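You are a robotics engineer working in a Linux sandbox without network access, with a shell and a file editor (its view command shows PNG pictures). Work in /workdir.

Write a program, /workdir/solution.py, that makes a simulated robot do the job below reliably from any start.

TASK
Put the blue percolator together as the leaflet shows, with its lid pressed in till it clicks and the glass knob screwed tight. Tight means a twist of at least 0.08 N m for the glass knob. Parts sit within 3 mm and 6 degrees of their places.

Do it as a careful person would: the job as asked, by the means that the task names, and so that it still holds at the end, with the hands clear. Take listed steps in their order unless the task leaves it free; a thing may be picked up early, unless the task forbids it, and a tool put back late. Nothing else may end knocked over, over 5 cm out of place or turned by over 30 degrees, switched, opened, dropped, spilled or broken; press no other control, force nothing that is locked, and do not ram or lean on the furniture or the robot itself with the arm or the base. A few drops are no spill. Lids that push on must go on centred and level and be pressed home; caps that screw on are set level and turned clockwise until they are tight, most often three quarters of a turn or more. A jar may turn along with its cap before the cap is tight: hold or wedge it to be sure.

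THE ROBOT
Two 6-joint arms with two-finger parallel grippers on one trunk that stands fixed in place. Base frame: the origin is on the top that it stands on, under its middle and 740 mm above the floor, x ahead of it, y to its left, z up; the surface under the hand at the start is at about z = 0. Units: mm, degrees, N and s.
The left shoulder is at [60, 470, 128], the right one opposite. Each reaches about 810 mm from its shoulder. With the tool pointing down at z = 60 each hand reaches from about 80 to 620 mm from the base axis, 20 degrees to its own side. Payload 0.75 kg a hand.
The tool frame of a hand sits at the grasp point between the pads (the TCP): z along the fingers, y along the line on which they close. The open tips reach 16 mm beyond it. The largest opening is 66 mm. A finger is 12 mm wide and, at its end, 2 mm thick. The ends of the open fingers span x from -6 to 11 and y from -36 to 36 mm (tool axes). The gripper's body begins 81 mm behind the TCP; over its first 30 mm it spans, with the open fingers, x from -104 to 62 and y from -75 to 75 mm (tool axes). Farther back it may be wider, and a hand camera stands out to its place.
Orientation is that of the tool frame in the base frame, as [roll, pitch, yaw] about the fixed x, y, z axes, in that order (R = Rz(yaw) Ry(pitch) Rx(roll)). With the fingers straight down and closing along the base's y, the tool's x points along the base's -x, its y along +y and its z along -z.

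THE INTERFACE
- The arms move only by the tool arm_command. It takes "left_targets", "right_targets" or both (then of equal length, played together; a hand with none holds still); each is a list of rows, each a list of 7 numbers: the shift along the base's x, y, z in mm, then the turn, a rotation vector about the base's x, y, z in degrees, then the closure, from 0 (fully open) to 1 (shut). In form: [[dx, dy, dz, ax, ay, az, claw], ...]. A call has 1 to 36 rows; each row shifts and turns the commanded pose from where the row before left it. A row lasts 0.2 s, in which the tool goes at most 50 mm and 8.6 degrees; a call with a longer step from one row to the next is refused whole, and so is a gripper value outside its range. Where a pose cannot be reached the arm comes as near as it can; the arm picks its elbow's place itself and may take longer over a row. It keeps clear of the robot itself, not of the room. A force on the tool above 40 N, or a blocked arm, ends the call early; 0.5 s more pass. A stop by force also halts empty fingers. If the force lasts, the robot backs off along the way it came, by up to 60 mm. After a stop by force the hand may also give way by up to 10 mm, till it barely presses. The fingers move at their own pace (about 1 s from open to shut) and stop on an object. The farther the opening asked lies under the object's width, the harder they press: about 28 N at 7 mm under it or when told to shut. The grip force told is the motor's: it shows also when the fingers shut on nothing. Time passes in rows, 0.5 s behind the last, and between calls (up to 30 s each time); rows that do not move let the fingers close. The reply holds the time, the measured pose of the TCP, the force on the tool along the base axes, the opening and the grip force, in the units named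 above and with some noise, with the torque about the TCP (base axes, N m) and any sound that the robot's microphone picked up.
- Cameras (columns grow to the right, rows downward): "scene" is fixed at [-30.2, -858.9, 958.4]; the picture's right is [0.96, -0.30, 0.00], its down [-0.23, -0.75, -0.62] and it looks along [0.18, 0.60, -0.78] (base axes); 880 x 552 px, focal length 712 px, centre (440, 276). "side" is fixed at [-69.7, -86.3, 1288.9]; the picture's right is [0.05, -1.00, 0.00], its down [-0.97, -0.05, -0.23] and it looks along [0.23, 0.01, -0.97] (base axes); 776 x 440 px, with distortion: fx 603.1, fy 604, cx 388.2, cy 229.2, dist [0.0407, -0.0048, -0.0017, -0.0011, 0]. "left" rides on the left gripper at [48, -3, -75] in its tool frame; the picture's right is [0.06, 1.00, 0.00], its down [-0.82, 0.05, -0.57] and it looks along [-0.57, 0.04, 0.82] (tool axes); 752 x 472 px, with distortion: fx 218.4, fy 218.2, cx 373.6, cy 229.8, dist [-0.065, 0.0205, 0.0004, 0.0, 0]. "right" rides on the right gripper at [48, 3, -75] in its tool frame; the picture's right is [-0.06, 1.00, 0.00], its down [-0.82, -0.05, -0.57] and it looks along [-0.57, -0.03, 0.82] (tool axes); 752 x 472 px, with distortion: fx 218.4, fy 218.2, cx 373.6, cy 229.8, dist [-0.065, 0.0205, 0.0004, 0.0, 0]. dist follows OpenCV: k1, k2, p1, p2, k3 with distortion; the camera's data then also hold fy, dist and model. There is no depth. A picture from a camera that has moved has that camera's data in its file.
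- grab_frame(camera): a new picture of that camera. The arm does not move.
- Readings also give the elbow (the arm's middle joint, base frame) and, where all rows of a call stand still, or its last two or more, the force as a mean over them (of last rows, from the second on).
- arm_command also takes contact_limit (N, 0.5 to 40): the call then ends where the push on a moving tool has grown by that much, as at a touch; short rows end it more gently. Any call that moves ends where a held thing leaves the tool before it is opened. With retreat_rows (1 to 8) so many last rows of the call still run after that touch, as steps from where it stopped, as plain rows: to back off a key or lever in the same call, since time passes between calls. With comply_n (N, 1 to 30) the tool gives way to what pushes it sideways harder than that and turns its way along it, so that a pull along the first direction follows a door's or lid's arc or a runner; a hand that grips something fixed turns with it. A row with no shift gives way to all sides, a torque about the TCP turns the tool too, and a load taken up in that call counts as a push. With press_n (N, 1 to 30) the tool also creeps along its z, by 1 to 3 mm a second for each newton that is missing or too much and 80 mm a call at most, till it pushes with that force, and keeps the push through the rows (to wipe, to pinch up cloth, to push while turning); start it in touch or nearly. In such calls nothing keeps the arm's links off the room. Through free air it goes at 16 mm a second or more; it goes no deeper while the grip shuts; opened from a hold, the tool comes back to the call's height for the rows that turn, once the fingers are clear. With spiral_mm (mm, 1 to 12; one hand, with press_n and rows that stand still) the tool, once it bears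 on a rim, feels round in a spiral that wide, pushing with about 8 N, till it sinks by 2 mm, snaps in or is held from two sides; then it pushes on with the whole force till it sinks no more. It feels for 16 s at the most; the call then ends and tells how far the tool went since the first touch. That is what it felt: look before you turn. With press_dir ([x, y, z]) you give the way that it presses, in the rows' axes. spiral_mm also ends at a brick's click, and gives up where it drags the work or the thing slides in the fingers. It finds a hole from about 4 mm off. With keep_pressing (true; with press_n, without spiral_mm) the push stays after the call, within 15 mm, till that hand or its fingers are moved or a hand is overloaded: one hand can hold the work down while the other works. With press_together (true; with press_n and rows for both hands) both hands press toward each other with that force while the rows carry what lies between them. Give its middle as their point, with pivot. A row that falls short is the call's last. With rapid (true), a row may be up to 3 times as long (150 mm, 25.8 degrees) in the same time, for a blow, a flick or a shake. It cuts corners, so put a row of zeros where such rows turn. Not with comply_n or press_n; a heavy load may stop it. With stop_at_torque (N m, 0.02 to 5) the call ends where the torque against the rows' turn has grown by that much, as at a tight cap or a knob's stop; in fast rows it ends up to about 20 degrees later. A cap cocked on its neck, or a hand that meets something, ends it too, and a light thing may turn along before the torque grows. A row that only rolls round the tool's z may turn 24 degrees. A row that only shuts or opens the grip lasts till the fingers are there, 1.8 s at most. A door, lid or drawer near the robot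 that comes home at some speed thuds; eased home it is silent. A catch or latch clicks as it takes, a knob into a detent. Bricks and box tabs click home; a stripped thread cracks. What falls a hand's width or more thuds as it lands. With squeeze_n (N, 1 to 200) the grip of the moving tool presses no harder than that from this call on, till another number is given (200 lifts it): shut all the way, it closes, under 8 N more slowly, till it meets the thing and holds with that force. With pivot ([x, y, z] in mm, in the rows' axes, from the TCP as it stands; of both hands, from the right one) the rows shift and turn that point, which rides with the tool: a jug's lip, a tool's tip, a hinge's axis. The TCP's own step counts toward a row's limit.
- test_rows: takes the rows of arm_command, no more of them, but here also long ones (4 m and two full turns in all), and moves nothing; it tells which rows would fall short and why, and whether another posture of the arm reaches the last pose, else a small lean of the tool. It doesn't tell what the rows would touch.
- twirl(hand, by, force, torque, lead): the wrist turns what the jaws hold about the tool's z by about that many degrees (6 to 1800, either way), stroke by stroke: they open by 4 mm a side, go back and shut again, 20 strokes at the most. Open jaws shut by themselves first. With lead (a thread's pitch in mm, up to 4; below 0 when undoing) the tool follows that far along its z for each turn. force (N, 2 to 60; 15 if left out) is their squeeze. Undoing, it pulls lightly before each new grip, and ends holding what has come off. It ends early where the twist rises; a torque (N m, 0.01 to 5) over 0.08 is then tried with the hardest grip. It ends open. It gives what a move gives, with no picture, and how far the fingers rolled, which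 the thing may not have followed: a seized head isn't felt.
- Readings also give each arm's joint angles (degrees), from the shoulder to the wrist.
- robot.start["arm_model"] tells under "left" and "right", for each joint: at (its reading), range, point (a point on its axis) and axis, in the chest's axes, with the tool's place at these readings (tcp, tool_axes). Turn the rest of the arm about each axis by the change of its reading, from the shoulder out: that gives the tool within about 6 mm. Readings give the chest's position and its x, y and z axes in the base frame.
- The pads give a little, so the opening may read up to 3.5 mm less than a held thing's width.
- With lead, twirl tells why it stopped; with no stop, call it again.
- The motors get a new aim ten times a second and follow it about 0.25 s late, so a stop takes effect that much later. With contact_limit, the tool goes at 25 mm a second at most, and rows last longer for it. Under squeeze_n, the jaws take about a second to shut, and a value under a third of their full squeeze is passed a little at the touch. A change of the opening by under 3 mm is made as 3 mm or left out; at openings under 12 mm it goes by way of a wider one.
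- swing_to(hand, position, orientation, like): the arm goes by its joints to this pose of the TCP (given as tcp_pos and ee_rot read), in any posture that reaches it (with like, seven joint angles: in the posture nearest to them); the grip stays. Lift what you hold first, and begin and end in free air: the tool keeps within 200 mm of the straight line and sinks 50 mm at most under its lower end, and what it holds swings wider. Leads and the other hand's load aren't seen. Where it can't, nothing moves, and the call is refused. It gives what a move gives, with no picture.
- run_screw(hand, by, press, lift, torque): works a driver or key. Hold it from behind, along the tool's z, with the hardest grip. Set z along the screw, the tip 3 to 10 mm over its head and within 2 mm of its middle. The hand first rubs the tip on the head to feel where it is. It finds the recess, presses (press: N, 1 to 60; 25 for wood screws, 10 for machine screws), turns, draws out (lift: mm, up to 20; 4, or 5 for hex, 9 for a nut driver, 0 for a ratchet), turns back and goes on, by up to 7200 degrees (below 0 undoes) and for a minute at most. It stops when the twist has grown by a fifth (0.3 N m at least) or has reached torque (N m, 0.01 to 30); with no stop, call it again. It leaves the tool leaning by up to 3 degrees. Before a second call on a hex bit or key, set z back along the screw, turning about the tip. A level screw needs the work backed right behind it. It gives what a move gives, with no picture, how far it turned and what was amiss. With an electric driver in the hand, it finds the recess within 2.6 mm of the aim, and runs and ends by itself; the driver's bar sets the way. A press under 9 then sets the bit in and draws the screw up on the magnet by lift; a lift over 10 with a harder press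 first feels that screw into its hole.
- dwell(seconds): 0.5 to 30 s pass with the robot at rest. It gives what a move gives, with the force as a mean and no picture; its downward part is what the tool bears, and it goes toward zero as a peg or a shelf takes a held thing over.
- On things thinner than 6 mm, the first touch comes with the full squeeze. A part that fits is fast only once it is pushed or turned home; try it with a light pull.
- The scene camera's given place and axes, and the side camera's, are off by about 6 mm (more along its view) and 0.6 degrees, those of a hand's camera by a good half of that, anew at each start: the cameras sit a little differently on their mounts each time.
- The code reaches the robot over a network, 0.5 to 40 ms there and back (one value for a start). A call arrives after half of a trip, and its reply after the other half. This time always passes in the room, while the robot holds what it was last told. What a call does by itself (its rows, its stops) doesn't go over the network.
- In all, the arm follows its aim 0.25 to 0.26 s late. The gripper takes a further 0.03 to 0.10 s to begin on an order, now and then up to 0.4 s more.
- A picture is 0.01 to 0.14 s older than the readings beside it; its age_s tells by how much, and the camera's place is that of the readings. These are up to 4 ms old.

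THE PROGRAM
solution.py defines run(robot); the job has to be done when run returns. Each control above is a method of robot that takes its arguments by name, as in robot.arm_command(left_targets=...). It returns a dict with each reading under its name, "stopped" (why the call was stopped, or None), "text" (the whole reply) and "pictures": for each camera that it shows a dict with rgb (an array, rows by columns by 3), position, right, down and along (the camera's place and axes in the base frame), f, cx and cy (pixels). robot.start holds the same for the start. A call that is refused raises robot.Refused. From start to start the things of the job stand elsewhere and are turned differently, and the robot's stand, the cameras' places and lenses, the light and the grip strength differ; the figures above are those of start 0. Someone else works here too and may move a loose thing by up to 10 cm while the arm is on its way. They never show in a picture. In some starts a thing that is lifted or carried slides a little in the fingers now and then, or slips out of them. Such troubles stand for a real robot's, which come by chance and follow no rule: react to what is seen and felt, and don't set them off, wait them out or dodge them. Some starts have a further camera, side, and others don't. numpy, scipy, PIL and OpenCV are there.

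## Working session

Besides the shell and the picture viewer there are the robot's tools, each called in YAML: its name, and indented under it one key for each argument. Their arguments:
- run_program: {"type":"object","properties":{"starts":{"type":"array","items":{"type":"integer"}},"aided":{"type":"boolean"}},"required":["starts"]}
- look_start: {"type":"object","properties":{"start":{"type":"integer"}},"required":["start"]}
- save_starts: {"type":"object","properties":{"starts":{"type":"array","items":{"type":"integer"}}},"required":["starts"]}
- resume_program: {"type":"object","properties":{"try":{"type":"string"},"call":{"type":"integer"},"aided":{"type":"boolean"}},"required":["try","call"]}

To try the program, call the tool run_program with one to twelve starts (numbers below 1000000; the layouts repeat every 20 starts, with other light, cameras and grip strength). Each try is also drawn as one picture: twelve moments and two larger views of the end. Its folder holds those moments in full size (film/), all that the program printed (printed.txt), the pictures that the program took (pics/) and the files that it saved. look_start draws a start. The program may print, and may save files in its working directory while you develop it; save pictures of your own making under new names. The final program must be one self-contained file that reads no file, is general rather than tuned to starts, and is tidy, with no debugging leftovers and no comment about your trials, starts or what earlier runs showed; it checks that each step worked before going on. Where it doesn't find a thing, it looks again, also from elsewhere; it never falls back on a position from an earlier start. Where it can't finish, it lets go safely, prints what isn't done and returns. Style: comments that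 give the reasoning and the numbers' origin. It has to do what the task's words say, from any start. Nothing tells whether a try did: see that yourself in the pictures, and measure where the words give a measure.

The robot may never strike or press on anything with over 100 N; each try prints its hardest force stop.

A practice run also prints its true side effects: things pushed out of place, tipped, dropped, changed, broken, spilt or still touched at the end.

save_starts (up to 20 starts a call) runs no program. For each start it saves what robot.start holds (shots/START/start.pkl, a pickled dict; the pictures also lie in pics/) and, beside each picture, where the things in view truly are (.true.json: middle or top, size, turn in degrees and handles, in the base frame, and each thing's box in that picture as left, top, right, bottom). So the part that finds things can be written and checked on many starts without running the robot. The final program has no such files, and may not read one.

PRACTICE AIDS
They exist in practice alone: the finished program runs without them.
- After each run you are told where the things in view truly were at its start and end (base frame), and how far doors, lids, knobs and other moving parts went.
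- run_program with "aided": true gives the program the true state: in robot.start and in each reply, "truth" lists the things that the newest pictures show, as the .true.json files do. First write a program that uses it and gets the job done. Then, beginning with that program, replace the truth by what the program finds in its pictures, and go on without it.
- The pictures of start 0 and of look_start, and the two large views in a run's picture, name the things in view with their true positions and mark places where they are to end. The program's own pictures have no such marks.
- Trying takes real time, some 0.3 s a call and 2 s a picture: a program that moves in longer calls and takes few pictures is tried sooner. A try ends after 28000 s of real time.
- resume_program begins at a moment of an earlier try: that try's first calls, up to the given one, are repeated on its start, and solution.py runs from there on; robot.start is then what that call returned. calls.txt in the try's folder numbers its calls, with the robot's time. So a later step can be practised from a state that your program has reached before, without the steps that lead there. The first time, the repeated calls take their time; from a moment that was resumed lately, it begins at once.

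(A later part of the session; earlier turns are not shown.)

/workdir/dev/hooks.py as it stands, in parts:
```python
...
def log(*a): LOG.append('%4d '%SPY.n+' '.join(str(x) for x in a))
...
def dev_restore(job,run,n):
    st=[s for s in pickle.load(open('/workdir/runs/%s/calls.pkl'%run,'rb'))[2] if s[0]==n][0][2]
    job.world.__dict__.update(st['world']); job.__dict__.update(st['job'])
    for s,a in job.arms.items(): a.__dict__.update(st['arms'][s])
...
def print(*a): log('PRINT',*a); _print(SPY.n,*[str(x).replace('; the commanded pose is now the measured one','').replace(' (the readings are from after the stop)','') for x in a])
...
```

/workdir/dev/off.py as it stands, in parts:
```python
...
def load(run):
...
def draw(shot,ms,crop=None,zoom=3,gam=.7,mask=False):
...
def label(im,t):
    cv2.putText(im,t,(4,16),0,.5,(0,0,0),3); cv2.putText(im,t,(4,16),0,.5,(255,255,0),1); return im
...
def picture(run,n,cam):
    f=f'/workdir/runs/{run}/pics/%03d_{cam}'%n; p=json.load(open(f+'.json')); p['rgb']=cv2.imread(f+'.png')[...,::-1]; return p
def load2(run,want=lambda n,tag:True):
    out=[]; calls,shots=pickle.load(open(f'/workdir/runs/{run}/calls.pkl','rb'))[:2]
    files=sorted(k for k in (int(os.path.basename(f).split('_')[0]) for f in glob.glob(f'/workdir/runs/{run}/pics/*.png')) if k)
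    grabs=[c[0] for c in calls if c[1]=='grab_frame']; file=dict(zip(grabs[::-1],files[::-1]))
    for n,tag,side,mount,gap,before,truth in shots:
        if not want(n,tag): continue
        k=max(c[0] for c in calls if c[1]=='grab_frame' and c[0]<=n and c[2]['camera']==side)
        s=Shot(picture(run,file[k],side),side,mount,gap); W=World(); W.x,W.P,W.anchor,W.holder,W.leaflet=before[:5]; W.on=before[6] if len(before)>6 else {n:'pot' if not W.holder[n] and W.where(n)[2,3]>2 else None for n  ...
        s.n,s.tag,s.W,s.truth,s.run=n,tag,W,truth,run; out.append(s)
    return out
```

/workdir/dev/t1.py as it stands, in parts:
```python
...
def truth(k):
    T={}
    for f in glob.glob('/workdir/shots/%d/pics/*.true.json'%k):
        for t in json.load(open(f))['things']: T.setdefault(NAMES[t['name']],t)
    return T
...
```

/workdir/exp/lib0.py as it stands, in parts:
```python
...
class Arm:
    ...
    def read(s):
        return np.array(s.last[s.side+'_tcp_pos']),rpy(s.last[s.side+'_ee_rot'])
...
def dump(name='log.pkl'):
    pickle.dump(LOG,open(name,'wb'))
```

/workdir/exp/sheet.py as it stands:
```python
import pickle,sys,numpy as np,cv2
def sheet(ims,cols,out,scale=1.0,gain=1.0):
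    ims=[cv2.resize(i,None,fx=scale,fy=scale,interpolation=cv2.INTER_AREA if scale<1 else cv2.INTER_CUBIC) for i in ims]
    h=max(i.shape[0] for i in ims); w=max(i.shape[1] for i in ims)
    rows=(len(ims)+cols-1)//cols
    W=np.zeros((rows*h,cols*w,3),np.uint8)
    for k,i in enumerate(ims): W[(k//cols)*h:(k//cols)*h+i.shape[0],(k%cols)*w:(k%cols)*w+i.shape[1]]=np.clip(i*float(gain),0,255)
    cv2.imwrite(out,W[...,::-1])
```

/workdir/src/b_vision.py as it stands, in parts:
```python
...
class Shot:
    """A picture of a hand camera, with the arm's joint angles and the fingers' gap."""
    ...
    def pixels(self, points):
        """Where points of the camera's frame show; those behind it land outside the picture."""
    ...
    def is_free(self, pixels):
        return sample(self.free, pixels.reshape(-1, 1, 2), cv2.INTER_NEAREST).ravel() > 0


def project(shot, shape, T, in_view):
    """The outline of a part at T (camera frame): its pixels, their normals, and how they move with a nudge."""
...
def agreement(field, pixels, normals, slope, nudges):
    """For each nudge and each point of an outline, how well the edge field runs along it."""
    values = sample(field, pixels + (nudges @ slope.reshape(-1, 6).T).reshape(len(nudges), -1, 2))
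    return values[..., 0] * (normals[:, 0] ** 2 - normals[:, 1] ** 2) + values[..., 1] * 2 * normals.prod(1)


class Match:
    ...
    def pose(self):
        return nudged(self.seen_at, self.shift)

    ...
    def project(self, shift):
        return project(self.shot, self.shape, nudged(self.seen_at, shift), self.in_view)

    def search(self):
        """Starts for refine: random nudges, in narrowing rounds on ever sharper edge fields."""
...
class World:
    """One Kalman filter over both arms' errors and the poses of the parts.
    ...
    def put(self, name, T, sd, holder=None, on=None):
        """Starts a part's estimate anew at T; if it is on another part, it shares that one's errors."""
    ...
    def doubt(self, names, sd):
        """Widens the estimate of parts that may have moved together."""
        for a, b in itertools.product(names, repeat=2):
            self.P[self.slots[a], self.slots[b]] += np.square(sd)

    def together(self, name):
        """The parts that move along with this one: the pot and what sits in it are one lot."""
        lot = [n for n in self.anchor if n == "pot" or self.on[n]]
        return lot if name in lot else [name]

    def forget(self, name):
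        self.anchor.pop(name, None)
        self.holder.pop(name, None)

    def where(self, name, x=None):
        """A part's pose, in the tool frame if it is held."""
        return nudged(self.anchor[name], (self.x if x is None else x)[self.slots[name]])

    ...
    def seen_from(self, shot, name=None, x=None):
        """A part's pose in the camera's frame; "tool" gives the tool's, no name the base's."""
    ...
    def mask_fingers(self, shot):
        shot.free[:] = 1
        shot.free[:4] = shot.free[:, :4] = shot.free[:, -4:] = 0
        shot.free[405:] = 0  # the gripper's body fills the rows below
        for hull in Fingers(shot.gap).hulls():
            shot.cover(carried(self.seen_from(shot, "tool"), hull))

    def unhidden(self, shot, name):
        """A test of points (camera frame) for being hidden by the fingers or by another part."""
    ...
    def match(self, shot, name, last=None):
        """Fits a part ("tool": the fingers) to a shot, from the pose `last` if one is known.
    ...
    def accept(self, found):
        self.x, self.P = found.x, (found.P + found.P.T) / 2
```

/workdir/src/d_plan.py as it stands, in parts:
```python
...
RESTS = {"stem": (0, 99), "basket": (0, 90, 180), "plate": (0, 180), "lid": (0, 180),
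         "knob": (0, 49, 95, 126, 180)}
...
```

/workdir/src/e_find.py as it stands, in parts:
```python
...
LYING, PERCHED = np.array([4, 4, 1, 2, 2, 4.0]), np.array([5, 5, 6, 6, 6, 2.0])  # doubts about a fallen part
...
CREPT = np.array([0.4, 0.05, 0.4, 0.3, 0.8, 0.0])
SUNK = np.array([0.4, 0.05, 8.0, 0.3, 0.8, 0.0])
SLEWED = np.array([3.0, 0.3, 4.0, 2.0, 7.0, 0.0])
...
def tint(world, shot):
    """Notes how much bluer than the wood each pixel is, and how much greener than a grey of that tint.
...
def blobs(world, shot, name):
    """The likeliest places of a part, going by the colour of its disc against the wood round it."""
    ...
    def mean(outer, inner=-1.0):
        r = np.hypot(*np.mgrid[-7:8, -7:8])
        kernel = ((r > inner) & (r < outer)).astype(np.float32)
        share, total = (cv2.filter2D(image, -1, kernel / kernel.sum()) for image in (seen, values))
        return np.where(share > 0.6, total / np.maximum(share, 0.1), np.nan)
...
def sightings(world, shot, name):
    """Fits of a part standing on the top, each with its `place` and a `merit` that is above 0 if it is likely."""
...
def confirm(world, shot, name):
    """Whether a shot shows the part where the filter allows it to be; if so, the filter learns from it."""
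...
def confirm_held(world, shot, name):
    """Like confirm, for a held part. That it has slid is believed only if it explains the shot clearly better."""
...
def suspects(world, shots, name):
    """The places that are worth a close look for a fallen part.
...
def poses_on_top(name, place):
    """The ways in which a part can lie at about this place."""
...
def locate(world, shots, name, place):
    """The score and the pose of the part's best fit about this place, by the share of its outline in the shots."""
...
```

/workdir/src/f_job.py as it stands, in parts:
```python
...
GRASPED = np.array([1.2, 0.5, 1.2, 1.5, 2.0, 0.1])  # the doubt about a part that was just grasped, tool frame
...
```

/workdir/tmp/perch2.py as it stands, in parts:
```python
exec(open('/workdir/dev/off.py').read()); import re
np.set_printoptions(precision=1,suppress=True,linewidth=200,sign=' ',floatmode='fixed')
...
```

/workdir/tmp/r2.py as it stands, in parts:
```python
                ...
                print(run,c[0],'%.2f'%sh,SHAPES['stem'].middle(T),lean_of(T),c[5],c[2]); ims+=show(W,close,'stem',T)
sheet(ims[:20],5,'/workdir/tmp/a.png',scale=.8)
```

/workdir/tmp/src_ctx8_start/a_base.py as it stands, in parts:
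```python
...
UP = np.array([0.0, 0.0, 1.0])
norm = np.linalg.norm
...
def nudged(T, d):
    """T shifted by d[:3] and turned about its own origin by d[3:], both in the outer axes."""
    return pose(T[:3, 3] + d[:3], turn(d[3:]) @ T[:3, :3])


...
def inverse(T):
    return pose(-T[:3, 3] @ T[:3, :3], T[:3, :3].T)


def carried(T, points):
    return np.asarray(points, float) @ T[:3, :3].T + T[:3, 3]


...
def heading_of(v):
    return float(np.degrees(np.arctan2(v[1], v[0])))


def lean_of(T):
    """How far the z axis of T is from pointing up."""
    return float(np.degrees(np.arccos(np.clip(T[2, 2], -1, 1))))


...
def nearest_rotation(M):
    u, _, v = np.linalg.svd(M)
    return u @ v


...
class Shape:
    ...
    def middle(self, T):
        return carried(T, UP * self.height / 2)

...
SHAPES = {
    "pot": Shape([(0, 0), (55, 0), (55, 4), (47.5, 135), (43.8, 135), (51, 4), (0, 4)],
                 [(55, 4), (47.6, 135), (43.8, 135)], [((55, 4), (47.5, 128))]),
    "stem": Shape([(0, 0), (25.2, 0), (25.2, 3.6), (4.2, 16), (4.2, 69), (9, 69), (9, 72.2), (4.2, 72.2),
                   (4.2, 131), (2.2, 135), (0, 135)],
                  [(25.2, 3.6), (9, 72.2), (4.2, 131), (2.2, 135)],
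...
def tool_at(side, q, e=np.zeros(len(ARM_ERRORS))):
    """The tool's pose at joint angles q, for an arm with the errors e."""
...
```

```bash
cd /workdir && grep -n -A60 "add knob" runs/049_start314/log.txt | cut -c1-220 | head -70; python3 - <<'E'
import pickle
for r in ('049_start312','049_start314'):
    c,s,st=pickle.load(open(f'/workdir/runs/{r}/calls.pkl','rb'))
    print(r,[(a,b) for a,b,_ in st][-10:])
E
```

```text
109: 332 add knob
110- 332 pick knob ('right', array([-32., 186.,  24.,   0.,   0.,   0.,   0.]), 'Grip', None)
111- 337   look knob 0.64/53/s3 
112- 340   look knob 0.68/53/s3 
113- 343   approach 3 calls [-0.1 -0.1  0.1] drag 4.8
114- 348   lower True 5 calls [ 0.1 -0.1 -0.2] F 4.6 drag 4.8
115- 350   lower True 2 calls [-0.6  0.3  0. ] F 4.9 drag 4.9
116- 352   look knob 0.65/59/s2 
117- 357   look knob 0.65/38/s4 | hand [ 4.9  0.3 24.9] lean [-1.9 -0.6] gap 32.3 {knob [210.0, -569.0] t0 y176 z35.0}
118- 357 fit right knob 223.34438512911055
119- 363   look knob 0.66/39/s1 lid 0.76/140/s5 | hand [ 4.5  0.2 25.1] lean [-1.2 -0.6] gap 32.3 {knob [149.0, -212.0] t2 y71 z177.0}
120- 367   approach 3 calls [-0.  -0.8 -0.6] drag 3.8
121- 369   look knob 0.63/38/s3 lid 0.87/72/s10 | hand [ 4.8  0.3 25.5] lean [-2.4 -0.4] gap 32.3 {knob [152.0, -172.0] t2 y71 z166.0}
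122- 372   approach 3 calls [ 0.3  0.  -0.4] drag 4.4
123- 375   lower True 3 calls [ 0.  -0.7 -0.2] F 3.8 drag 4.0
124- 376   lower False 1 calls [ 0.1 -0.4 -5.6] F 10.0 drag 4.0
125- 376 screw
126- 377   lower False 1 calls [ 0.1 -0.1 -5. ] F 14.4 drag 4.0
127- 383   twist False 
128-        tq 0 7 4 3 2 -1 3 
129-        Fz 14 9 11 6 12 9 11 
130-        z  177.4 177.2 177.0 176.9 176.6 176.2 176.1 gap 32.3
131- 384     {knob [151.0, -172.0] t0 y-19 z153.0} {lid [151.0, -172.0] t0 y116 z129.0} {pot [152.0, -171.0] t0 y28 z0.0}
132- 388 screw
133- 393   look lid 0.83/97/s2 
134- 397   approach 4 calls [-0.1  0.  -1.4] drag 4.6
135- 401   lower True 4 calls [0.7 0.5 0. ] F 4.0 drag 4.2
136- 404   lower True 3 calls [ 0.2  0.3 -0.5] F 4.6 drag 4.2
137- 406   look lid 0.85/82/s1 
138- 410   lower False 3 calls [-0.2  0.1 -9.6] F 17.0 drag 4.2
139- 426   twist False 
140-        tq -4 1 -5 4 4 2 1 -2 6 5 5 6 3 8 6 7 11 8 7 
141-        Fz 5 11 17 12 13 9 10 9 10 9 9 11 12 10 9 11 16 11 9 
142-        z  182.0 182.0 181.9 181.6 181.6 181.4 181.3 180.9 180.9 180.6 180.4 180.5 180.3 180.1 180.1 179.8 179.7 179.4 179.3 gap 31.7
143- 427     {knob [149.0, -169.0] t0 y103 z151.0} {lid [149.0, -169.0] t0 y113 z129.0} {pot [151.0, -168.0] t0 y25 z0.0}
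144- 431 screw
145- 436   look lid 0.84/102/s2 
146- 441   approach 5 calls [ 0.8  0.2 -1. ] drag 5.0
147- 444   lower True 3 calls [ 0.7 -0.1 -0.7] F 4.1 drag 4.7
148- 447   lower True 3 calls [ 0.6 -0.3  0.2] F 4.0 drag 4.5
149- 449   look lid 0.85/73/s0 
150- 453   lower False 3 calls [-0.2 -0.  -5.8] F 18.0 drag 4.5
151- 460   twist True 
152-        tq -5 -2 -5 0 9 12 20 19 20 19 
153-        Fz 11 13 18 16 12 17 16 14 15 15 
154-        z  178.3 178.3 178.2 178.1 178.0 177.8 177.8 177.8 177.8 177.8 gap 32.0
155- 461     {knob [150.0, -168.0] t0 y72 z150.0} {lid [150.0, -168.0] t0 y112 z129.0} {pot [151.0, -168.0] t0 y25 z0.0}
156- 466 PRINT The percolator is put together.
049_start312 [(349, 'add'), (349, 'pick'), (372, 'fit'), (391, 'press_home'), (404, 'add'), (404, 'pick'), (433, 'fit'), (452, 'screw'), (464, 'screw'), (506, 'screw')]
049_start314 [(281, 'add'), (281, 'pick'), (303, 'fit'), (324, 'press_home'), (332, 'add'), (332, 'pick'), (357, 'fit'), (376, 'screw'), (388, 'screw'), (431, 'screw')]
```

```bash
cd /workdir && cat > dev/rp.py <<'E'
# replay pictures of an unaided run with the calibration of an aided one
exec(open('/workdir/dev/off.py').read())
def state(run,n):
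    st=[s for s in pickle.load(open('/workdir/runs/%s/calls.pkl'%run,'rb'))[2] if s[0]==n][0][2]
    W=World(); W.__dict__.update(copy.deepcopy(st['world']))
    M={}
    for s,a in st['arms'].items():
        m=np.mean(a['mounts'],0); M[s]=pose(m[:3,3],nearest_rotation(m[:3,:3]))
    return W,M
def shot_of(run,call,M,gap,W):
    calls=[int(l.split()[0]) for l in open('/workdir/runs/%s/calls.txt'%run) if 'grab_frame' in l]
    P=sorted(glob.glob('/workdir/runs/%s/pics/*.png'%run),key=lambda p:int(os.path.basename(p).split('_')[0]))[-len(calls):]
    k,side=os.path.basename(P[calls.index(call)])[:-4].split('_')
    s=Shot(picture(run,int(k),side),side,M[side],gap); s.n=call; W.mask_fingers(s); tint(W,s); return s
def tool_of(W,s): return tool_at(s.side,s.joints,W.x[W.slots[s.side]])
E
cat > tmp/r314.py <<'E'
exec(open('/workdir/dev/rp.py').read())
W,M=state('049_start314',332); R='046_start314'
W.doubt(W.together('pot'),[3,3,0,0,0,0])
s=shot_of(R,338,M,58,W); print(confirm(W,s,'lid'))
for c in (343,346,358):
    s=shot_of(R,c,M,60,W); print(c,confirm(W,s,'knob'),W.where('knob')[:3,3])
taken=inverse(tool_of(W,s))@W.where('knob'); taken[1,3]=0; W.put('knob',taken,GRASPED,holder='right'); print(taken[:3,3])
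ims=[]
for c in (363,369,375):
    s=shot_of(R,c,M,32.2,W)
    for nm,d,h in (('crept',CREPT,0),('sunk',SUNK,.11),('slew',SLEWED,.15)):
        g=copy.deepcopy(W); g.doubt(['knob'],d); f=g.match(s,'knob'); g.accept(f)
        print(c,nm,'%.2f/%d s%.0f merit %.2f'%(f.share,f.count,f.surprise,f.share-f.surprise/40-h),g.where('knob')[:3,3])
        ims.append(label(draw(s,[f],(300,130,150,150),2.6),'%d %s'%(c,nm)))
    print(c,confirm_held(W,s,'knob'),W.where('knob')[:3,3],confirm(W,s,'lid'),'tool z',tool_of(W,s)[2,3])
cv2.imwrite('/workdir/tmp/a.png',np.vstack([np.hstack(ims[i:i+3]) for i in (0,3,6)])[...,::-1])
for c in (413,423): print(c,tool_of(W,shot_of(R,c,M,60,W))[:3,3])
E
python3 tmp/r314.py
```

```text
True
343 True [ 213.33 -566.75    0.  ]
346 True [ 213.47 -566.81    0.  ]
358 True [ 213.54 -566.8     0.  ]
[ 4.5  0.  24.2]
363 crept 0.65/38 s3 merit 0.59 [ 3.87 -0.05 24.07]
363 sunk 0.63/38 s2 merit 0.46 [ 3.97 -0.05 23.84]
363 slew 0.63/39 s2 merit 0.42 [ 5.03 -0.   26.87]
363 True [ 3.87 -0.05 24.07] False tool z 58.52420246272419
369 crept 0.68/39 s2 merit 0.63 [ 3.82  0.02 24.38]
369 sunk 0.68/39 s2 merit 0.52 [ 3.68  0.   24.77]
369 slew 0.68/38 s0 merit 0.52 [ 3.46  0.04 25.17]
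369 True [ 3.82  0.02 24.38] True tool z 202.97236565029777
375 crept 0.52/40 s4 merit 0.42 [ 3.8   0.24 24.64]
375 sunk 0.52/40 s2 merit 0.35 [ 3.63  0.19 25.25]
375 slew 0.54/35 s1 merit 0.35 [ 3.16  0.35 25.53]
375 True [ 3.8   0.24 24.64] True tool z 190.5396050267617
413 [ 145.08 -175.95  203.12]
423 [ 145.36 -176.39  172.31]
```

```bash
cd /workdir && cat > tmp/r314b.py <<'E'
exec(open('/workdir/dev/rp.py').read())
W0,M=state('049_start314',332); R='046_start314'
W0.doubt(W0.together('pot'),[3,3,0,0,0,0])
s=shot_of(R,338,M,58,W0); confirm(W0,s,'lid')
for c in (343,346,358):
    s0=shot_of(R,c,M,60,W0); confirm(W0,s0,'knob')
rng=np.random.default_rng(1)
for k in range(30):
    W=copy.deepcopy(W0); gap=rng.uniform(31.3,32.8)
    taken=inverse(tool_of(W,s0))@W.where('knob'); taken[1,3]=0; taken=nudged(taken,rng.normal(size=6)*[.5,.1,.5,.3,.3,0]); W.put('knob',taken,GRASPED,holder='right')
    out=''
    for c in (363,369,375):
        s=shot_of(R,c,M,gap,W)
        if c==375:
          for nm,d,h in (('crept',CREPT,0),('sunk',SUNK,.11),('slew',SLEWED,.15)):
            g=copy.deepcopy(W); g.doubt(['knob'],d); f=g.match(s,'knob'); g.accept(f)
            out+=' | %s %.2f/%d s%.0f z%.1f'%(nm,f.share,f.count,f.surprise,g.where('knob')[2,3])
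        ok=confirm_held(W,s,'knob'); confirm(W,s,'lid'); out+=' %d:%d %.1f'%(c,ok,W.where('knob')[2,3])
    print(out)
E
python3 tmp/r314b.py; sed -n 376,414p runs/046_start314/calls.txt | awk '{printf "%s:%.1f ", $1, $2-p; p=$2}'
```

```text
 363:1 23.5 369:1 23.9 | crept 0.50/40 s2 z24.2 | sunk 0.74/39 s6 z38.2 | slew 0.53/35 s1 z25.3 375:1 38.2
 363:1 24.0 369:1 24.3 | crept 0.51/40 s3 z24.6 | sunk 0.51/39 s3 z25.2 | slew 0.53/34 s5 z23.3 375:1 24.6
 363:1 23.9 369:1 24.2 | crept 0.52/40 s3 z24.5 | sunk 0.52/40 s3 z25.2 | slew 0.54/31 s1 z25.3 375:1 24.5
 363:1 23.0 369:1 23.5 | crept 0.52/39 s4 z23.9 | sunk 0.74/39 s6 z37.8 | slew 0.52/32 s1 z25.1 375:1 37.8
 363:1 23.7 369:1 24.0 | crept 0.51/39 s4 z24.3 | sunk 0.51/39 s2 z25.0 | slew 0.53/30 s1 z25.2 375:1 24.3
 363:1 24.2 369:1 24.5 | crept 0.50/38 s2 z24.7 | sunk 0.74/39 s6 z38.7 | slew 0.70/37 s11 z34.6 375:1 38.7
 363:1 24.2 369:1 24.4 | crept 0.53/33 s4 z24.7 | sunk 0.74/39 s6 z38.8 | slew 0.58/33 s6 z23.6 375:1 38.8
 363:1 24.3 369:1 24.5 | crept 0.52/40 s4 z24.8 | sunk 0.74/39 s6 z38.7 | slew 0.54/33 s1 z25.5 375:1 38.7
 363:1 24.9 369:1 24.9 | crept 0.50/39 s2 z25.3 | sunk 0.72/48 s5 z38.9 | slew 0.65/47 s11 z36.1 375:1 38.9
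 363:1 24.0 369:1 24.3 | crept 0.48/40 s2 z24.6 | sunk 0.74/40 s6 z38.6 | slew 0.69/40 s11 z34.9 375:1 38.6
 363:1 25.4 369:1 25.3 | crept 0.49/39 s2 z25.6 | sunk 0.67/48 s6 z39.7 | slew 0.58/31 s7 z24.7 375:1 25.6
 363:1 24.3 369:1 24.6 | crept 0.52/40 s4 z24.8 | sunk 0.73/40 s6 z38.7 | slew 0.50/35 s1 z25.6 375:1 38.7
 363:1 24.0 369:1 24.3 | crept 0.52/39 s3 z24.6 | sunk 0.52/38 s3 z25.2 | slew 0.53/30 s2 z25.3 375:1 24.6
 363:1 24.4 369:1 24.7 | crept 0.52/39 s3 z24.9 | sunk 0.53/40 s3 z25.5 | slew 0.53/31 s1 z25.5 375:1 24.9
 363:1 24.3 369:1 24.6 | crept 0.51/40 s3 z24.8 | sunk 0.74/39 s6 z38.7 | slew 0.53/34 s1 z25.6 375:1 38.7
 363:1 24.8 369:1 25.0 | crept 0.51/40 s4 z25.1 | sunk 0.74/39 s7 z39.1 | slew 0.54/33 s2 z25.7 375:1 39.1
 363:1 24.0 369:1 24.3 | crept 0.52/40 s4 z24.6 | sunk 0.53/40 s3 z25.2 | slew 0.73/39 s11 z34.8 375:1 24.6
 363:1 24.0 369:1 24.6 | crept 0.53/35 s3 z24.9 | sunk 0.71/41 s6 z38.9 | slew 0.56/33 s1 z25.6 375:1 24.9
 363:1 23.8 369:1 24.1 | crept 0.50/40 s3 z24.4 | sunk 0.74/39 s7 z38.5 | slew 0.53/31 s1 z25.4 375:1 38.5
 363:1 24.0 369:1 24.3 | crept 0.51/40 s3 z24.6 | sunk 0.53/40 s3 z25.2 | slew 0.55/33 s1 z25.5 375:1 24.6
 363:1 23.8 369:1 24.1 | crept 0.49/41 s2 z24.4 | sunk 0.74/39 s7 z38.4 | slew 0.54/31 s1 z25.3 375:1 38.4
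 363:1 24.3 369:1 24.6 | crept 0.52/39 s4 z24.8 | sunk 0.73/39 s6 z38.7 | slew 0.53/33 s1 z25.6 375:1 38.7
 363:1 23.9 369:1 24.2 | crept 0.50/40 s4 z24.5 | sunk 0.53/40 s3 z25.1 | slew 0.54/33 s5 z23.0 375:1 24.5
 363:1 24.4 369:1 24.6 | crept 0.51/40 s3 z24.8 | sunk 0.74/39 s6 z38.8 | slew 0.53/33 s1 z25.6 375:1 38.8
 363:1 24.0 369:1 24.3 | crept 0.54/33 s5 z24.6 | sunk 0.74/39 s7 z38.7 | slew 0.53/31 s1 z25.4 375:1 38.7
 363:1 24.4 369:1 24.6 | crept 0.52/40 s3 z24.8 | sunk 0.74/40 s6 z38.8 | slew 0.54/40 s2 z25.6 375:1 38.8
 363:1 23.3 369:1 23.7 | crept 0.52/39 s4 z24.1 | sunk 0.74/39 s6 z37.9 | slew 0.54/31 s1 z25.2 375:1 37.9
 363:1 24.4 369:1 24.6 | crept 0.52/39 s3 z24.9 | sunk 0.69/40 s5 z38.6 | slew 0.53/34 s1 z25.6 375:1 24.9
 363:1 23.8 369:1 24.1 | crept 0.53/40 s3 z24.4 | sunk 0.73/39 s6 z38.4 | slew 0.53/39 s1 z25.3 375:1 38.4
 363:1 23.7 369:1 24.0 | crept 0.49/32 s2 z24.3 | sunk 0.73/40 s6 z38.4 | slew 0.54/31 s1 z25.3 375:1 38.4
376:369.3 377:0.7 378:0.7 379:0.7 380:0.8 381:0.7 382:0.7 383:0.7 384:0.8 385:0.7 386:0.7 387:0.7 388:0.8 389:0.7 390:0.7 391:0.7 392:0.8 393:0.7 394:0.7 395:0.7 396:0.8 397:0.7 398:0.7 399:1.4 400:1.4 401:1.3 402:1.3 403:1.4 404:1.4 405:0.7 406:2.0 407:0.9 408:0.7 409:2.1 410:3.5 411:0.7 412:0.8 413:0.0 414:0.8 
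```

```bash
cd /workdir; cat > tmp/last.py <<'E'
import re,glob,numpy as np,collections
N=collections.Counter(); 
for f in sorted(glob.glob('runs/0[34]*/log.txt')):
    L=open(f).read().split('\n')
    for i,l in enumerate(L):
        m=re.match(r'\s*(\d+) fit (\w+) (\w+)',l)
        if not m: continue
        blk=[]
        for k in L[i+1:]:
            if re.match(r'\s*\d+ (leave|screw|press_home|recover|fit)',k): break
            blk.append(k)
        H=[(k,np.array(re.search(r'hand \[([^\]]*)\]',k).group(1).split(),float)) for k in blk if '| hand' in k]
        N[m.group(3)]+=1
        if len(H)>1 and np.linalg.norm(H[1][1]-H[0][1])>2.5: print(f,m.group(3),H[0][1],H[1][1],H[1][0][:60],[k[:70] for k in blk if 'lower' in k][-1:])
        lo=[k for k in blk if 'lower' in k]
        if lo and 'True' in lo[-1] and not any('!!' in k for k in blk): print('   NOT BORNE',f,m.group(3),lo[-1])
print(N)
E
python3 tmp/last.py
```

```text
   NOT BORNE runs/033_start227/log.txt stem  169   lower True 12 calls [ 0.5 -1.4 -0.3] F 18.0 drag 18.3
   NOT BORNE runs/033_start82/log.txt stem  148   lower True 11 calls [-0.5  0.3 -0.6] F 15.3 drag 15.2
runs/036_start310/log.txt lid [ 2.   0.2 38.1] [ 2.   0.1 41.7]  405   look lid 0.66/131/s1 ~plate 0.50/20/s2 stem 0.49/55/s [' 412   lower False 7 calls [ 0.3 -0.1 -8.9] F 7.9 drag 2.4']
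Counter({'basket': 72, 'lid': 71, 'plate': 68, 'stem': 67, 'knob': 67})
```

```bash
cd /workdir && cat > tmp/r312.py <<'E'
exec(open('/workdir/dev/rp.py').read())
W,M=state('049_start312',404); R='046_start312'
W.forget('knob'); W.doubt(W.together('pot'),[4,4,0,0,0,0])
S={}
for c,g in ((476,10),(479,10),(482,10),(487,66),(491,66),(496,60),(499,60),(512,60),(538,60),(543,60),(546,60),(563,60)):
    S[c]=shot_of(R,c,M,g,W)
    if c<490: print(c,confirm(W,S[c],'lid'),confirm(W,S[c],'pot'))
sp=suspects(W,[S[476],S[479],S[482]],'knob'); print(sp)
def by_rest(W,shots,place):
    out=[]; keep=RESTS['knob']
    for lean in keep:
        RESTS['knob']=(lean,); sc,T=locate(W,shots,'knob',place); out.append('%d: %.2f az%.0f'%(lean,sc,heading_of(T[:3,2])))
    RESTS['knob']=keep; return ' | '.join(out),SHAPES['knob'].middle(T)
for cs in ((487,491,479),(487,491,482),(496,499),(496,499,512),(512,),(499,)):
    t=time.time(); print(cs,*by_rest(W,[S[c] for c in cs],sp[0]),'%.1fs'%(time.time()-t))
p=[f.place for f in sightings(W,S[543],'knob')]; print(p)
if not p: p=blobs(W,S[543],'knob')
for cs in ((538,),(543,546),(543,546,563),(563,)): print(cs,*by_rest(W,[S[c] for c in cs],p[0]))
E
python3 tmp/r312.py
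```

```text
476 False True
479 False True
482 True True
487 True False
[array([ 317.55, -220.84,   -0.  ]), array([ 316.28, -220.95,   -0.  ]), array([ 161., -425.,    0.]), array([-130., -272.,    0.]), array([ 464., -251.,    0.]), array([ 314., -224.,    0.]), array([ 611., -188.,    0.])]
(487, 491, 479) 0: 0.55 az8 | 49: 0.57 az-171 | 95: 0.53 az14 | 126: 0.59 az-104 | 180: 0.57 az-21 [ 313.79 -225.74   13.31] 3.5s
(487, 491, 482) 0: 0.54 az9 | 49: 0.57 az-171 | 95: 0.55 az-109 | 126: 0.54 az14 | 180: 0.56 az-22 [ 313.64 -225.74   13.33] 3.6s
(496, 499) 0: 0.40 az152 | 49: 0.46 az-179 | 95: 0.40 az19 | 126: 0.52 az-103 | 180: 0.37 az-121 [ 314.96 -225.62   12.13] 2.5s
(496, 499, 512) 0: 0.39 az132 | 49: 0.45 az173 | 95: 0.41 az19 | 126: 0.55 az-103 | 180: 0.35 az55 [ 314.45 -225.53   13.18] 3.6s
(512,) 0: 0.31 az161 | 49: 0.38 az172 | 95: 0.35 az-134 | 126: 0.47 az-103 | 180: 0.32 az103 [ 315.48 -225.06   12.31] 1.3s
(499,) 0: 0.32 az113 | 49: 0.40 az90 | 95: 0.37 az-118 | 126: 0.41 az-103 | 180: 0.28 az143 [ 315.69 -226.08   12.17] 1.3s
[array([ 255.58, -289.13,   -0.  ])]
(538,) 0: 0.42 az104 | 49: 0.39 az-165 | 95: 0.47 az-75 | 126: 0.36 az-62 | 180: 0.40 az-78 [ 253.39 -291.15   13.57]
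(543, 546) 0: 0.45 az-91 | 49: 0.44 az-121 | 95: 0.51 az-76 | 126: 0.46 az-64 | 180: 0.39 az-16 [ 254.52 -290.97   14.32]
(543, 546, 563) 0: 0.43 az-95 | 49: 0.42 az-119 | 95: 0.54 az-76 | 126: 0.44 az-62 | 180: 0.40 az15 [ 254.74 -290.54   13.43]
(563,) 0: 0.34 az158 | 49: 0.35 az24 | 95: 0.48 az-76 | 126: 0.36 az-54 | 180: 0.31 az-135 [ 255.21 -289.32   13.54]
```

```bash
cd /workdir && cat > dev/kn.py <<'E'
# for every knob pick: score of each rest in the three pick shots
exec(open('/workdir/dev/rp.py').read())
def by_rest(W,shots,place):
    out={}; keep=RESTS['knob']
    for lean in keep:
        RESTS['knob']=(lean,); sc,T=locate(W,shots,'knob',place); out[lean]=(sc,T)
    RESTS['knob']=keep; return out
def cases(run):
    try: calls,shots,states=pickle.load(open(f'/workdir/runs/{run}/calls.pkl','rb'))
    except Exception: return
    import re
    picks=[int(l.split()[0]) for l in open(f'/workdir/runs/{run}/log.txt') if re.match(r'\s*\d+ pick knob',l)]
    for p in picks:
        nx=[s for s in shots if s[0]>p][:3]
        if len(nx)==3 and all(s[1]=='pick' and s[4]>50 for s in nx) and not any(p<q<nx[2][0] for q in picks):
            S=load2(run,lambda n,t:n in [s[0] for s in nx])
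            if 'knob' in S[2].W.anchor: yield p,S
if __name__=='__main__':
  for run in sys.argv[1:]:
    for p,S in cases(run):
        W=S[2].W; T=W.where('knob'); r=by_rest(W,S,SHAPES['knob'].middle(T)*[1,1,0]); tl=S[2].truth['knob']['tilt']
        true=min(r,key=lambda l:abs(l-tl)); other=max((l for l in r if l!=true),key=lambda l:r[l][0])
        print(run,p,'tilt',tl,'belief %.0f'%lean_of(T),' '.join('%d:%.2f'%(l,r[l][0]) for l in r),'margin %.2f vs %d'%(r[true][0]-r[other][0],other),flush=True)
E
R=$(ls runs | grep -E '^0(2[2-9]|3|4)' | while read r; do [ -f runs/$r/log.txt ] && echo $r; done); echo $R | wc -w; (echo $R | tr ' ' '\n' | awk 'NR%2==0' | xargs timeout 560 python3 dev/kn.py > tmp/kn0.txt 2>tmp/kn0.err &  echo $R | tr ' ' '\n' | awk 'NR%2==1' | xargs timeout 560 python3 dev/kn.py > tmp/kn1.txt 2>tmp/kn1.err; wait); cat tmp/kn?.err | tail; cat tmp/kn?.txt | wc -l; cat tmp/kn?.txt | sort -k13,13g | head -30
```

```text
139
172
033_start225 413 tilt 0 belief 0 0:0.34 49:0.44 95:0.32 126:0.39 180:0.33 margin -0.10 vs 49
034_start231 438 tilt 0 belief 0 0:0.61 49:0.52 95:0.43 126:0.53 180:0.68 margin -0.07 vs 180
045_start251 487 tilt 0 belief 0 0:0.54 49:0.46 95:0.36 126:0.50 180:0.60 margin -0.06 vs 180
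034_start239 362 tilt 0 belief 0 0:0.57 49:0.47 95:0.39 126:0.48 180:0.61 margin -0.04 vs 180
045_start239 434 tilt 0 belief 0 0:0.58 49:0.46 95:0.41 126:0.49 180:0.62 margin -0.04 vs 180
034_start232 410 tilt 0 belief 0 0:0.47 49:0.50 95:0.41 126:0.46 180:0.48 margin -0.03 vs 49
034_start230 307 tilt 0 belief 0 0:0.59 49:0.53 95:0.39 126:0.51 180:0.61 margin -0.02 vs 180
045_start249 416 tilt 0 belief 0 0:0.48 49:0.50 95:0.36 126:0.41 180:0.45 margin -0.02 vs 49
027_start90 310 tilt 0 belief 0 0:0.56 49:0.56 95:0.37 126:0.49 180:0.57 margin -0.01 vs 180
029_start90 688 tilt 0 belief 0 0:0.56 49:0.58 95:0.39 126:0.49 180:0.56 margin -0.01 vs 49
033_start220 469 tilt 0 belief 0 0:0.53 49:0.50 95:0.44 126:0.46 180:0.54 margin -0.01 vs 180
033_start225 462 tilt 0 belief 0 0:0.47 49:0.45 95:0.43 126:0.49 180:0.44 margin -0.01 vs 126
029_start61 1079 tilt 0 belief 0 0:0.57 49:0.57 95:0.42 126:0.46 180:0.53 margin 0.00 vs 49
029_start96 856 tilt 0 belief 0 0:0.52 49:0.46 95:0.36 126:0.47 180:0.53 margin -0.00 vs 180
030_start200 433 tilt 0 belief 0 0:0.41 49:0.40 95:0.34 126:0.37 180:0.41 margin -0.00 vs 180
034_start235 388 tilt 0 belief 0 0:0.52 49:0.45 95:0.35 126:0.45 180:0.52 margin -0.00 vs 180
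034_start243 447 tilt 0 belief 0 0:0.52 49:0.49 95:0.39 126:0.49 180:0.52 margin -0.00 vs 180
036_start302 389 tilt 0 belief 0 0:0.53 49:0.46 95:0.37 126:0.45 180:0.52 margin 0.00 vs 180
041_start302 430 tilt 0 belief 0 0:0.54 49:0.49 95:0.40 126:0.45 180:0.53 margin 0.00 vs 180
027_start101 349 tilt 0 belief 0 0:0.56 49:0.54 95:0.41 126:0.46 180:0.48 margin 0.01 vs 49
028_start60 537 tilt 0 belief 0 0:0.48 49:0.43 95:0.37 126:0.44 180:0.47 margin 0.01 vs 180
029_start90 749 tilt 180 belief 178 0:0.60 49:0.52 95:0.37 126:0.54 180:0.61 margin 0.01 vs 0
029_start90 814 tilt 95 belief 95 0:0.42 49:0.55 95:0.56 126:0.49 180:0.40 margin 0.01 vs 49
029_start96 663 tilt 0 belief 0 0:0.62 49:0.52 95:0.37 126:0.48 180:0.61 margin 0.01 vs 180
034_start238 340 tilt 0 belief 0 0:0.55 49:0.41 95:0.37 126:0.47 180:0.54 margin 0.01 vs 180
036_start302 339 tilt 0 belief 0 0:0.54 49:0.50 95:0.38 126:0.45 180:0.52 margin 0.01 vs 180
045_start302 363 tilt 0 belief 0 0:0.53 49:0.50 95:0.38 126:0.44 180:0.53 margin 0.01 vs 180
028_start63 391 tilt 0 belief 0 0:0.60 49:0.56 95:0.40 126:0.51 180:0.57 margin 0.02 vs 180
028_start69 516 tilt 0 belief 0 0:0.57 49:0.55 95:0.43 126:0.51 180:0.53 margin 0.02 vs 49
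029_start60 704 tilt 0 belief 0 0:0.51 49:0.48 95:0.37 126:0.45 180:0.50 margin 0.02 vs 180
```

```bash
cd /workdir && cat tmp/kn?.txt | grep -v "tilt 0 " | head -30; cat > tmp/zoom.py <<'E'
exec(open('/workdir/dev/rp.py').read())
W,M=state('049_start312',404); ims=[]
def crop(s,c,h=55):
    im=s.rgb[int(c[1])-h:int(c[1])+h,int(c[0])-h:int(c[0])+h].astype(float); 
    g=(s.green+.38*s.blue)[int(c[1])-h:int(c[1])+h,int(c[0])-h:int(c[0])+h]
    lo,hi=np.percentile(im,[8,99.5]); im=np.clip((im-lo)/(hi-lo),0,1)*255
    g=np.clip(g/.25,0,1)[...,None].repeat(3,2)*255
    return np.vstack([cv2.resize(x.astype(np.uint8)[::-1,::-1],(400,400),interpolation=cv2.INTER_CUBIC) for x in (im,g)])
for c,p in ((521,(376,195)),(563,(366,203)),(568,(366,203))): ims.append(crop(shot_of('046_start312',c,M,32,W),p))
W,M=state('049_start314',332)
ims.append(crop(shot_of('046_start314',358,M,60,W),(370,195)))
cv2.imwrite('/workdir/tmp/a.png',np.hstack(ims)[...,::-1])
E
python3 tmp/zoom.py; python3 -c "
import json
for t in json.load(open('shots/0/pics/000_scene.true.json'))['things']:
    if 'knob' in t['name']: print(t)"
```

```text
029_start61 918 tilt 180 belief 180 0:0.47 49:0.52 95:0.46 126:0.53 180:0.59 margin 0.06 vs 126
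029_start61 987 tilt 95 belief 94 0:0.46 49:0.57 95:0.62 126:0.55 180:0.45 margin 0.05 vs 49
029_start64 1027 tilt 95 belief 93 0:0.43 49:0.46 95:0.57 126:0.43 180:0.49 margin 0.09 vs 180
029_start64 1093 tilt 180 belief 177 0:0.46 49:0.48 95:0.45 126:0.48 180:0.58 margin 0.09 vs 49
029_start64 1178 tilt 125 belief 125 0:0.36 49:0.43 95:0.45 126:0.56 180:0.41 margin 0.11 vs 95
029_start64 1246 tilt 95 belief 94 0:0.44 49:0.49 95:0.60 126:0.44 180:0.42 margin 0.11 vs 49
029_start71 846 tilt 180 belief 179 0:0.45 49:0.52 95:0.49 126:0.49 180:0.62 margin 0.10 vs 49
029_start71 913 tilt 95 belief 96 0:0.46 49:0.52 95:0.54 126:0.50 180:0.42 margin 0.02 vs 49
029_start86 1121 tilt 49 belief 177 0:0.30 49:0.54 95:0.39 126:0.37 180:0.29 margin 0.15 vs 95
029_start86 1190 tilt 95 belief 94 0:0.42 49:0.48 95:0.58 126:0.45 180:0.41 margin 0.10 vs 49
029_start90 749 tilt 180 belief 178 0:0.60 49:0.52 95:0.37 126:0.54 180:0.61 margin 0.01 vs 0
029_start90 814 tilt 95 belief 95 0:0.42 49:0.55 95:0.56 126:0.49 180:0.40 margin 0.01 vs 49
029_start96 772 tilt 49 belief 176 0:0.39 49:0.60 95:0.46 126:0.51 180:0.35 margin 0.09 vs 126
029_start60 772 tilt 95 belief 95 0:0.47 49:0.45 95:0.55 126:0.45 180:0.45 margin 0.08 vs 0
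029_start60 837 tilt 180 belief 179 0:0.44 49:0.54 95:0.44 126:0.40 180:0.58 margin 0.05 vs 49
029_start60 906 tilt 95 belief 92 0:0.48 49:0.55 95:0.63 126:0.56 180:0.44 margin 0.06 vs 126
034_start243 501 tilt 126 belief 124 0:0.36 49:0.44 95:0.40 126:0.56 180:0.34 margin 0.12 vs 49
034_start243 573 tilt 49 belief 50 0:0.43 49:0.55 95:0.44 126:0.50 180:0.45 margin 0.05 vs 126
{'name': 'glass knob', 'centre': [232.0, -505.0, 15.0], 'size': [34.0, 34.0, 30.0], 'yaw': 30.0, 'tilt': 0, 'foot_top_z': [0.0, 30.0], 'box': [522, 453, 546, 479]}
```

View /workdir/tmp/a.png

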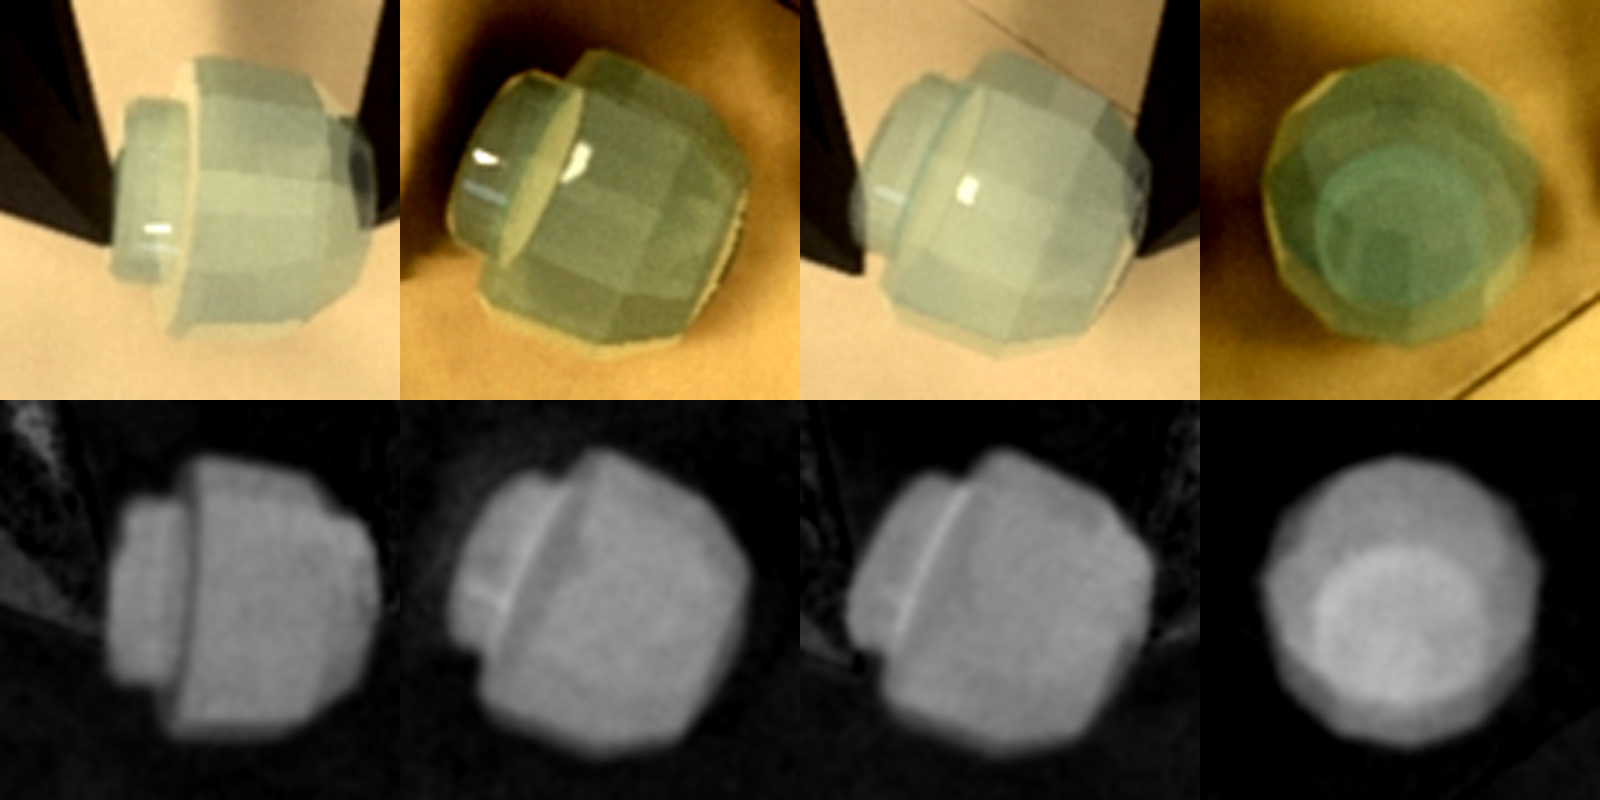

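```bash
cd /workdir && cat > dev/kn2.py <<'E'
# cache locate's candidates for the knob (pick shots and inspect shots)
exec(open('/workdir/dev/kn.py').read().split("if __name__")[0])
import re
def candidates(world,shots,place,name='knob'):
    shape, scored, out = SHAPES[name], [], []
    poses, doubt = poses_on_top(name, place), LYING
    nudges = np.random.default_rng(0).normal(size=(300, 6)) * doubt
    views = [(shot, world.seen_from(shot), cv2.GaussianBlur(shot.edges, (0, 0), 1.5), world.unhidden(shot, name)) for shot in shots]
    for T in poses:
        total, count = np.zeros(len(nudges)), 40
        for shot, C, field, in_view in views:
            outline = project(shot, shape, C @ T, in_view)
            if len(outline[0]):
                total += agreement(field, *outline, nudges @ np.kron(np.eye(2), C[:3, :3]).T).sum(1); count += len(outline[0])
        scored.append((total.max() / count, round(lean_of(T)), nudged(T, nudges[total.argmax()])))
    scored.sort(key=lambda entry: (entry[1], -entry[0]))
    for lean, alike in itertools.groupby(scored, key=lambda entry: entry[1]):
        for _, _, T in list(alike)[:4]:
            guess, fits = copy.deepcopy(world), []
            guess.put(name, T, 0.6 * doubt)
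            for shot in shots:
                fits.append(guess.match(shot, name)); guess.accept(fits[-1])
            share = sum(f.worth * f.count for f in fits if f.count) / (20 + sum(f.count for f in fits))
            out.append(dict(lean=lean,share=share,T=guess.where(name),poses=[f.pose for f in fits],counts=[f.count for f in fits],final=[guess.seen_from(s,name) for s in shots]))
    return out
def slim(s,W,place):
    t=copy.copy(s); c=s.pixels(carried(W.seen_from(s),place+14*UP)); x0,y0=np.clip(np.round(c-75).astype(int),0,[752-150,472-150])
    for k in ('blue','green','free','rgb'): setattr(t,k,getattr(s,k)[y0:y0+150,x0:x0+150].copy())
    t.middle=s.middle-[x0,y0]; t.C=W.seen_from(s); d=t.__dict__
    for k in ('image','edges','W','truth'): d.pop(k,None)
    return d
def inspects(run):
    try: calls,shots,states=pickle.load(open(f'/workdir/runs/{run}/calls.pkl','rb'))
    except Exception: return
    L=open(f'/workdir/runs/{run}/log.txt').read().split('\n')
    for i,l in enumerate(L):
        m=re.match(r'\s*(\d+) inspect knob \[([^\]]*)\]',l)
        if not m: continue
        e=next((k for k in L[i:i+12] if 'located' in k),None)
        if not e: continue
        a,b,place=int(m.group(1)),int(e.split()[0]),np.array(m.group(2).split(),float)
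        h=max(int(k.split()[0]) for k in L[:i] if ' hunt knob' in k)
        tr=[s for s in shots if s[0]<=b][-1][6].get('knob')
        if norm(np.array(tr['centre'][:2])-place[:2])>25: continue
        S=load2(run,lambda n,t:a<n<=b); H=load2(run,lambda n,t:h<n<=a and t=='hunt'); W=(H+S)[-1].W
        for s in S+H: tint(W,s)
        at={s:carried(W.seen_from(s),place+14*UP) for s in H}
        S+=sorted((s for s in H if s.is_free(s.pixels(at[s]))[0]),key=lambda s:norm(at[s]))
        yield a,S[:3],W,place,tr
if __name__=='__main__':
  os.makedirs('/workdir/tmp/kn',exist_ok=True)
  for run in sys.argv[1:]:
    if os.path.exists(f'/workdir/tmp/kn/{run}.pkl'): continue
    out=[]
    for p,S in cases(run):
        W=S[2].W; place=SHAPES['knob'].middle(W.where('knob'))*[1,1,0]
        for s in S: tint(W,s)
        out.append(dict(run=run,n=p,kind='pick',truth=S[2].truth['knob'],place=place,shots=[slim(s,W,place) for s in S],cands=candidates(W,S,place)))
    for p,S,W,place,tr in inspects(run):
        out.append(dict(run=run,n=p,kind='inspect',truth=tr,place=place,shots=[slim(s,W,place) for s in S],cands=candidates(W,S,place)))
    pickle.dump(out,open(f'/workdir/tmp/kn/{run}.pkl','wb'))
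E
R=$(ls runs | grep -E '^0(2[2-9]|3|4)' | while read r; do [ -f runs/$r/log.txt ] && echo $r; done); (echo $R | tr ' ' '\n' | awk 'NR%2==0' | xargs timeout 560 python3 dev/kn2.py 2>tmp/kn0.err &  echo $R | tr ' ' '\n' | awk 'NR%2==1' | xargs timeout 560 python3 dev/kn2.py 2>tmp/kn1.err; wait); cat tmp/kn?.err | tail; ls tmp/kn | wc -l
cat > tmp/r312c.py <<'E'
exec(open('/workdir/dev/kn2.py').read().split("if __name__=='__main__':\n  os")[0])
W,M=state('049_start312',404); R='046_start312'
W.forget('knob'); W.doubt(W.together('pot'),[4,4,0,0,0,0]); S={}
for c,g in ((476,10),(479,10),(482,10),(487,66),(491,66),(496,60),(499,60),(512,60),(538,60),(543,60),(546,60),(563,60)):
    S[c]=shot_of(R,c,M,g,W)
    if c<490: confirm(W,S[c],'lid'),confirm(W,S[c],'pot')
out=[]
for cs,kind,pl,tl in (((487,491,479),'inspect',(316,-221,0),126),((496,499,512),'pick',(314,-225,0),126),((543,546,563),'pick',(255,-290,0),95)):
    pl=np.array(pl,float); SS=[S[c] for c in cs]
    out.append(dict(run=R,n=cs[0],kind=kind,truth=dict(tilt=tl),place=pl,shots=[slim(s,W,pl) for s in SS],cands=candidates(W,SS,pl)))
pickle.dump(out,open(f'/workdir/tmp/kn/{R}.pkl','wb'))
E
python3 tmp/r312c.py
```

```text
139
```

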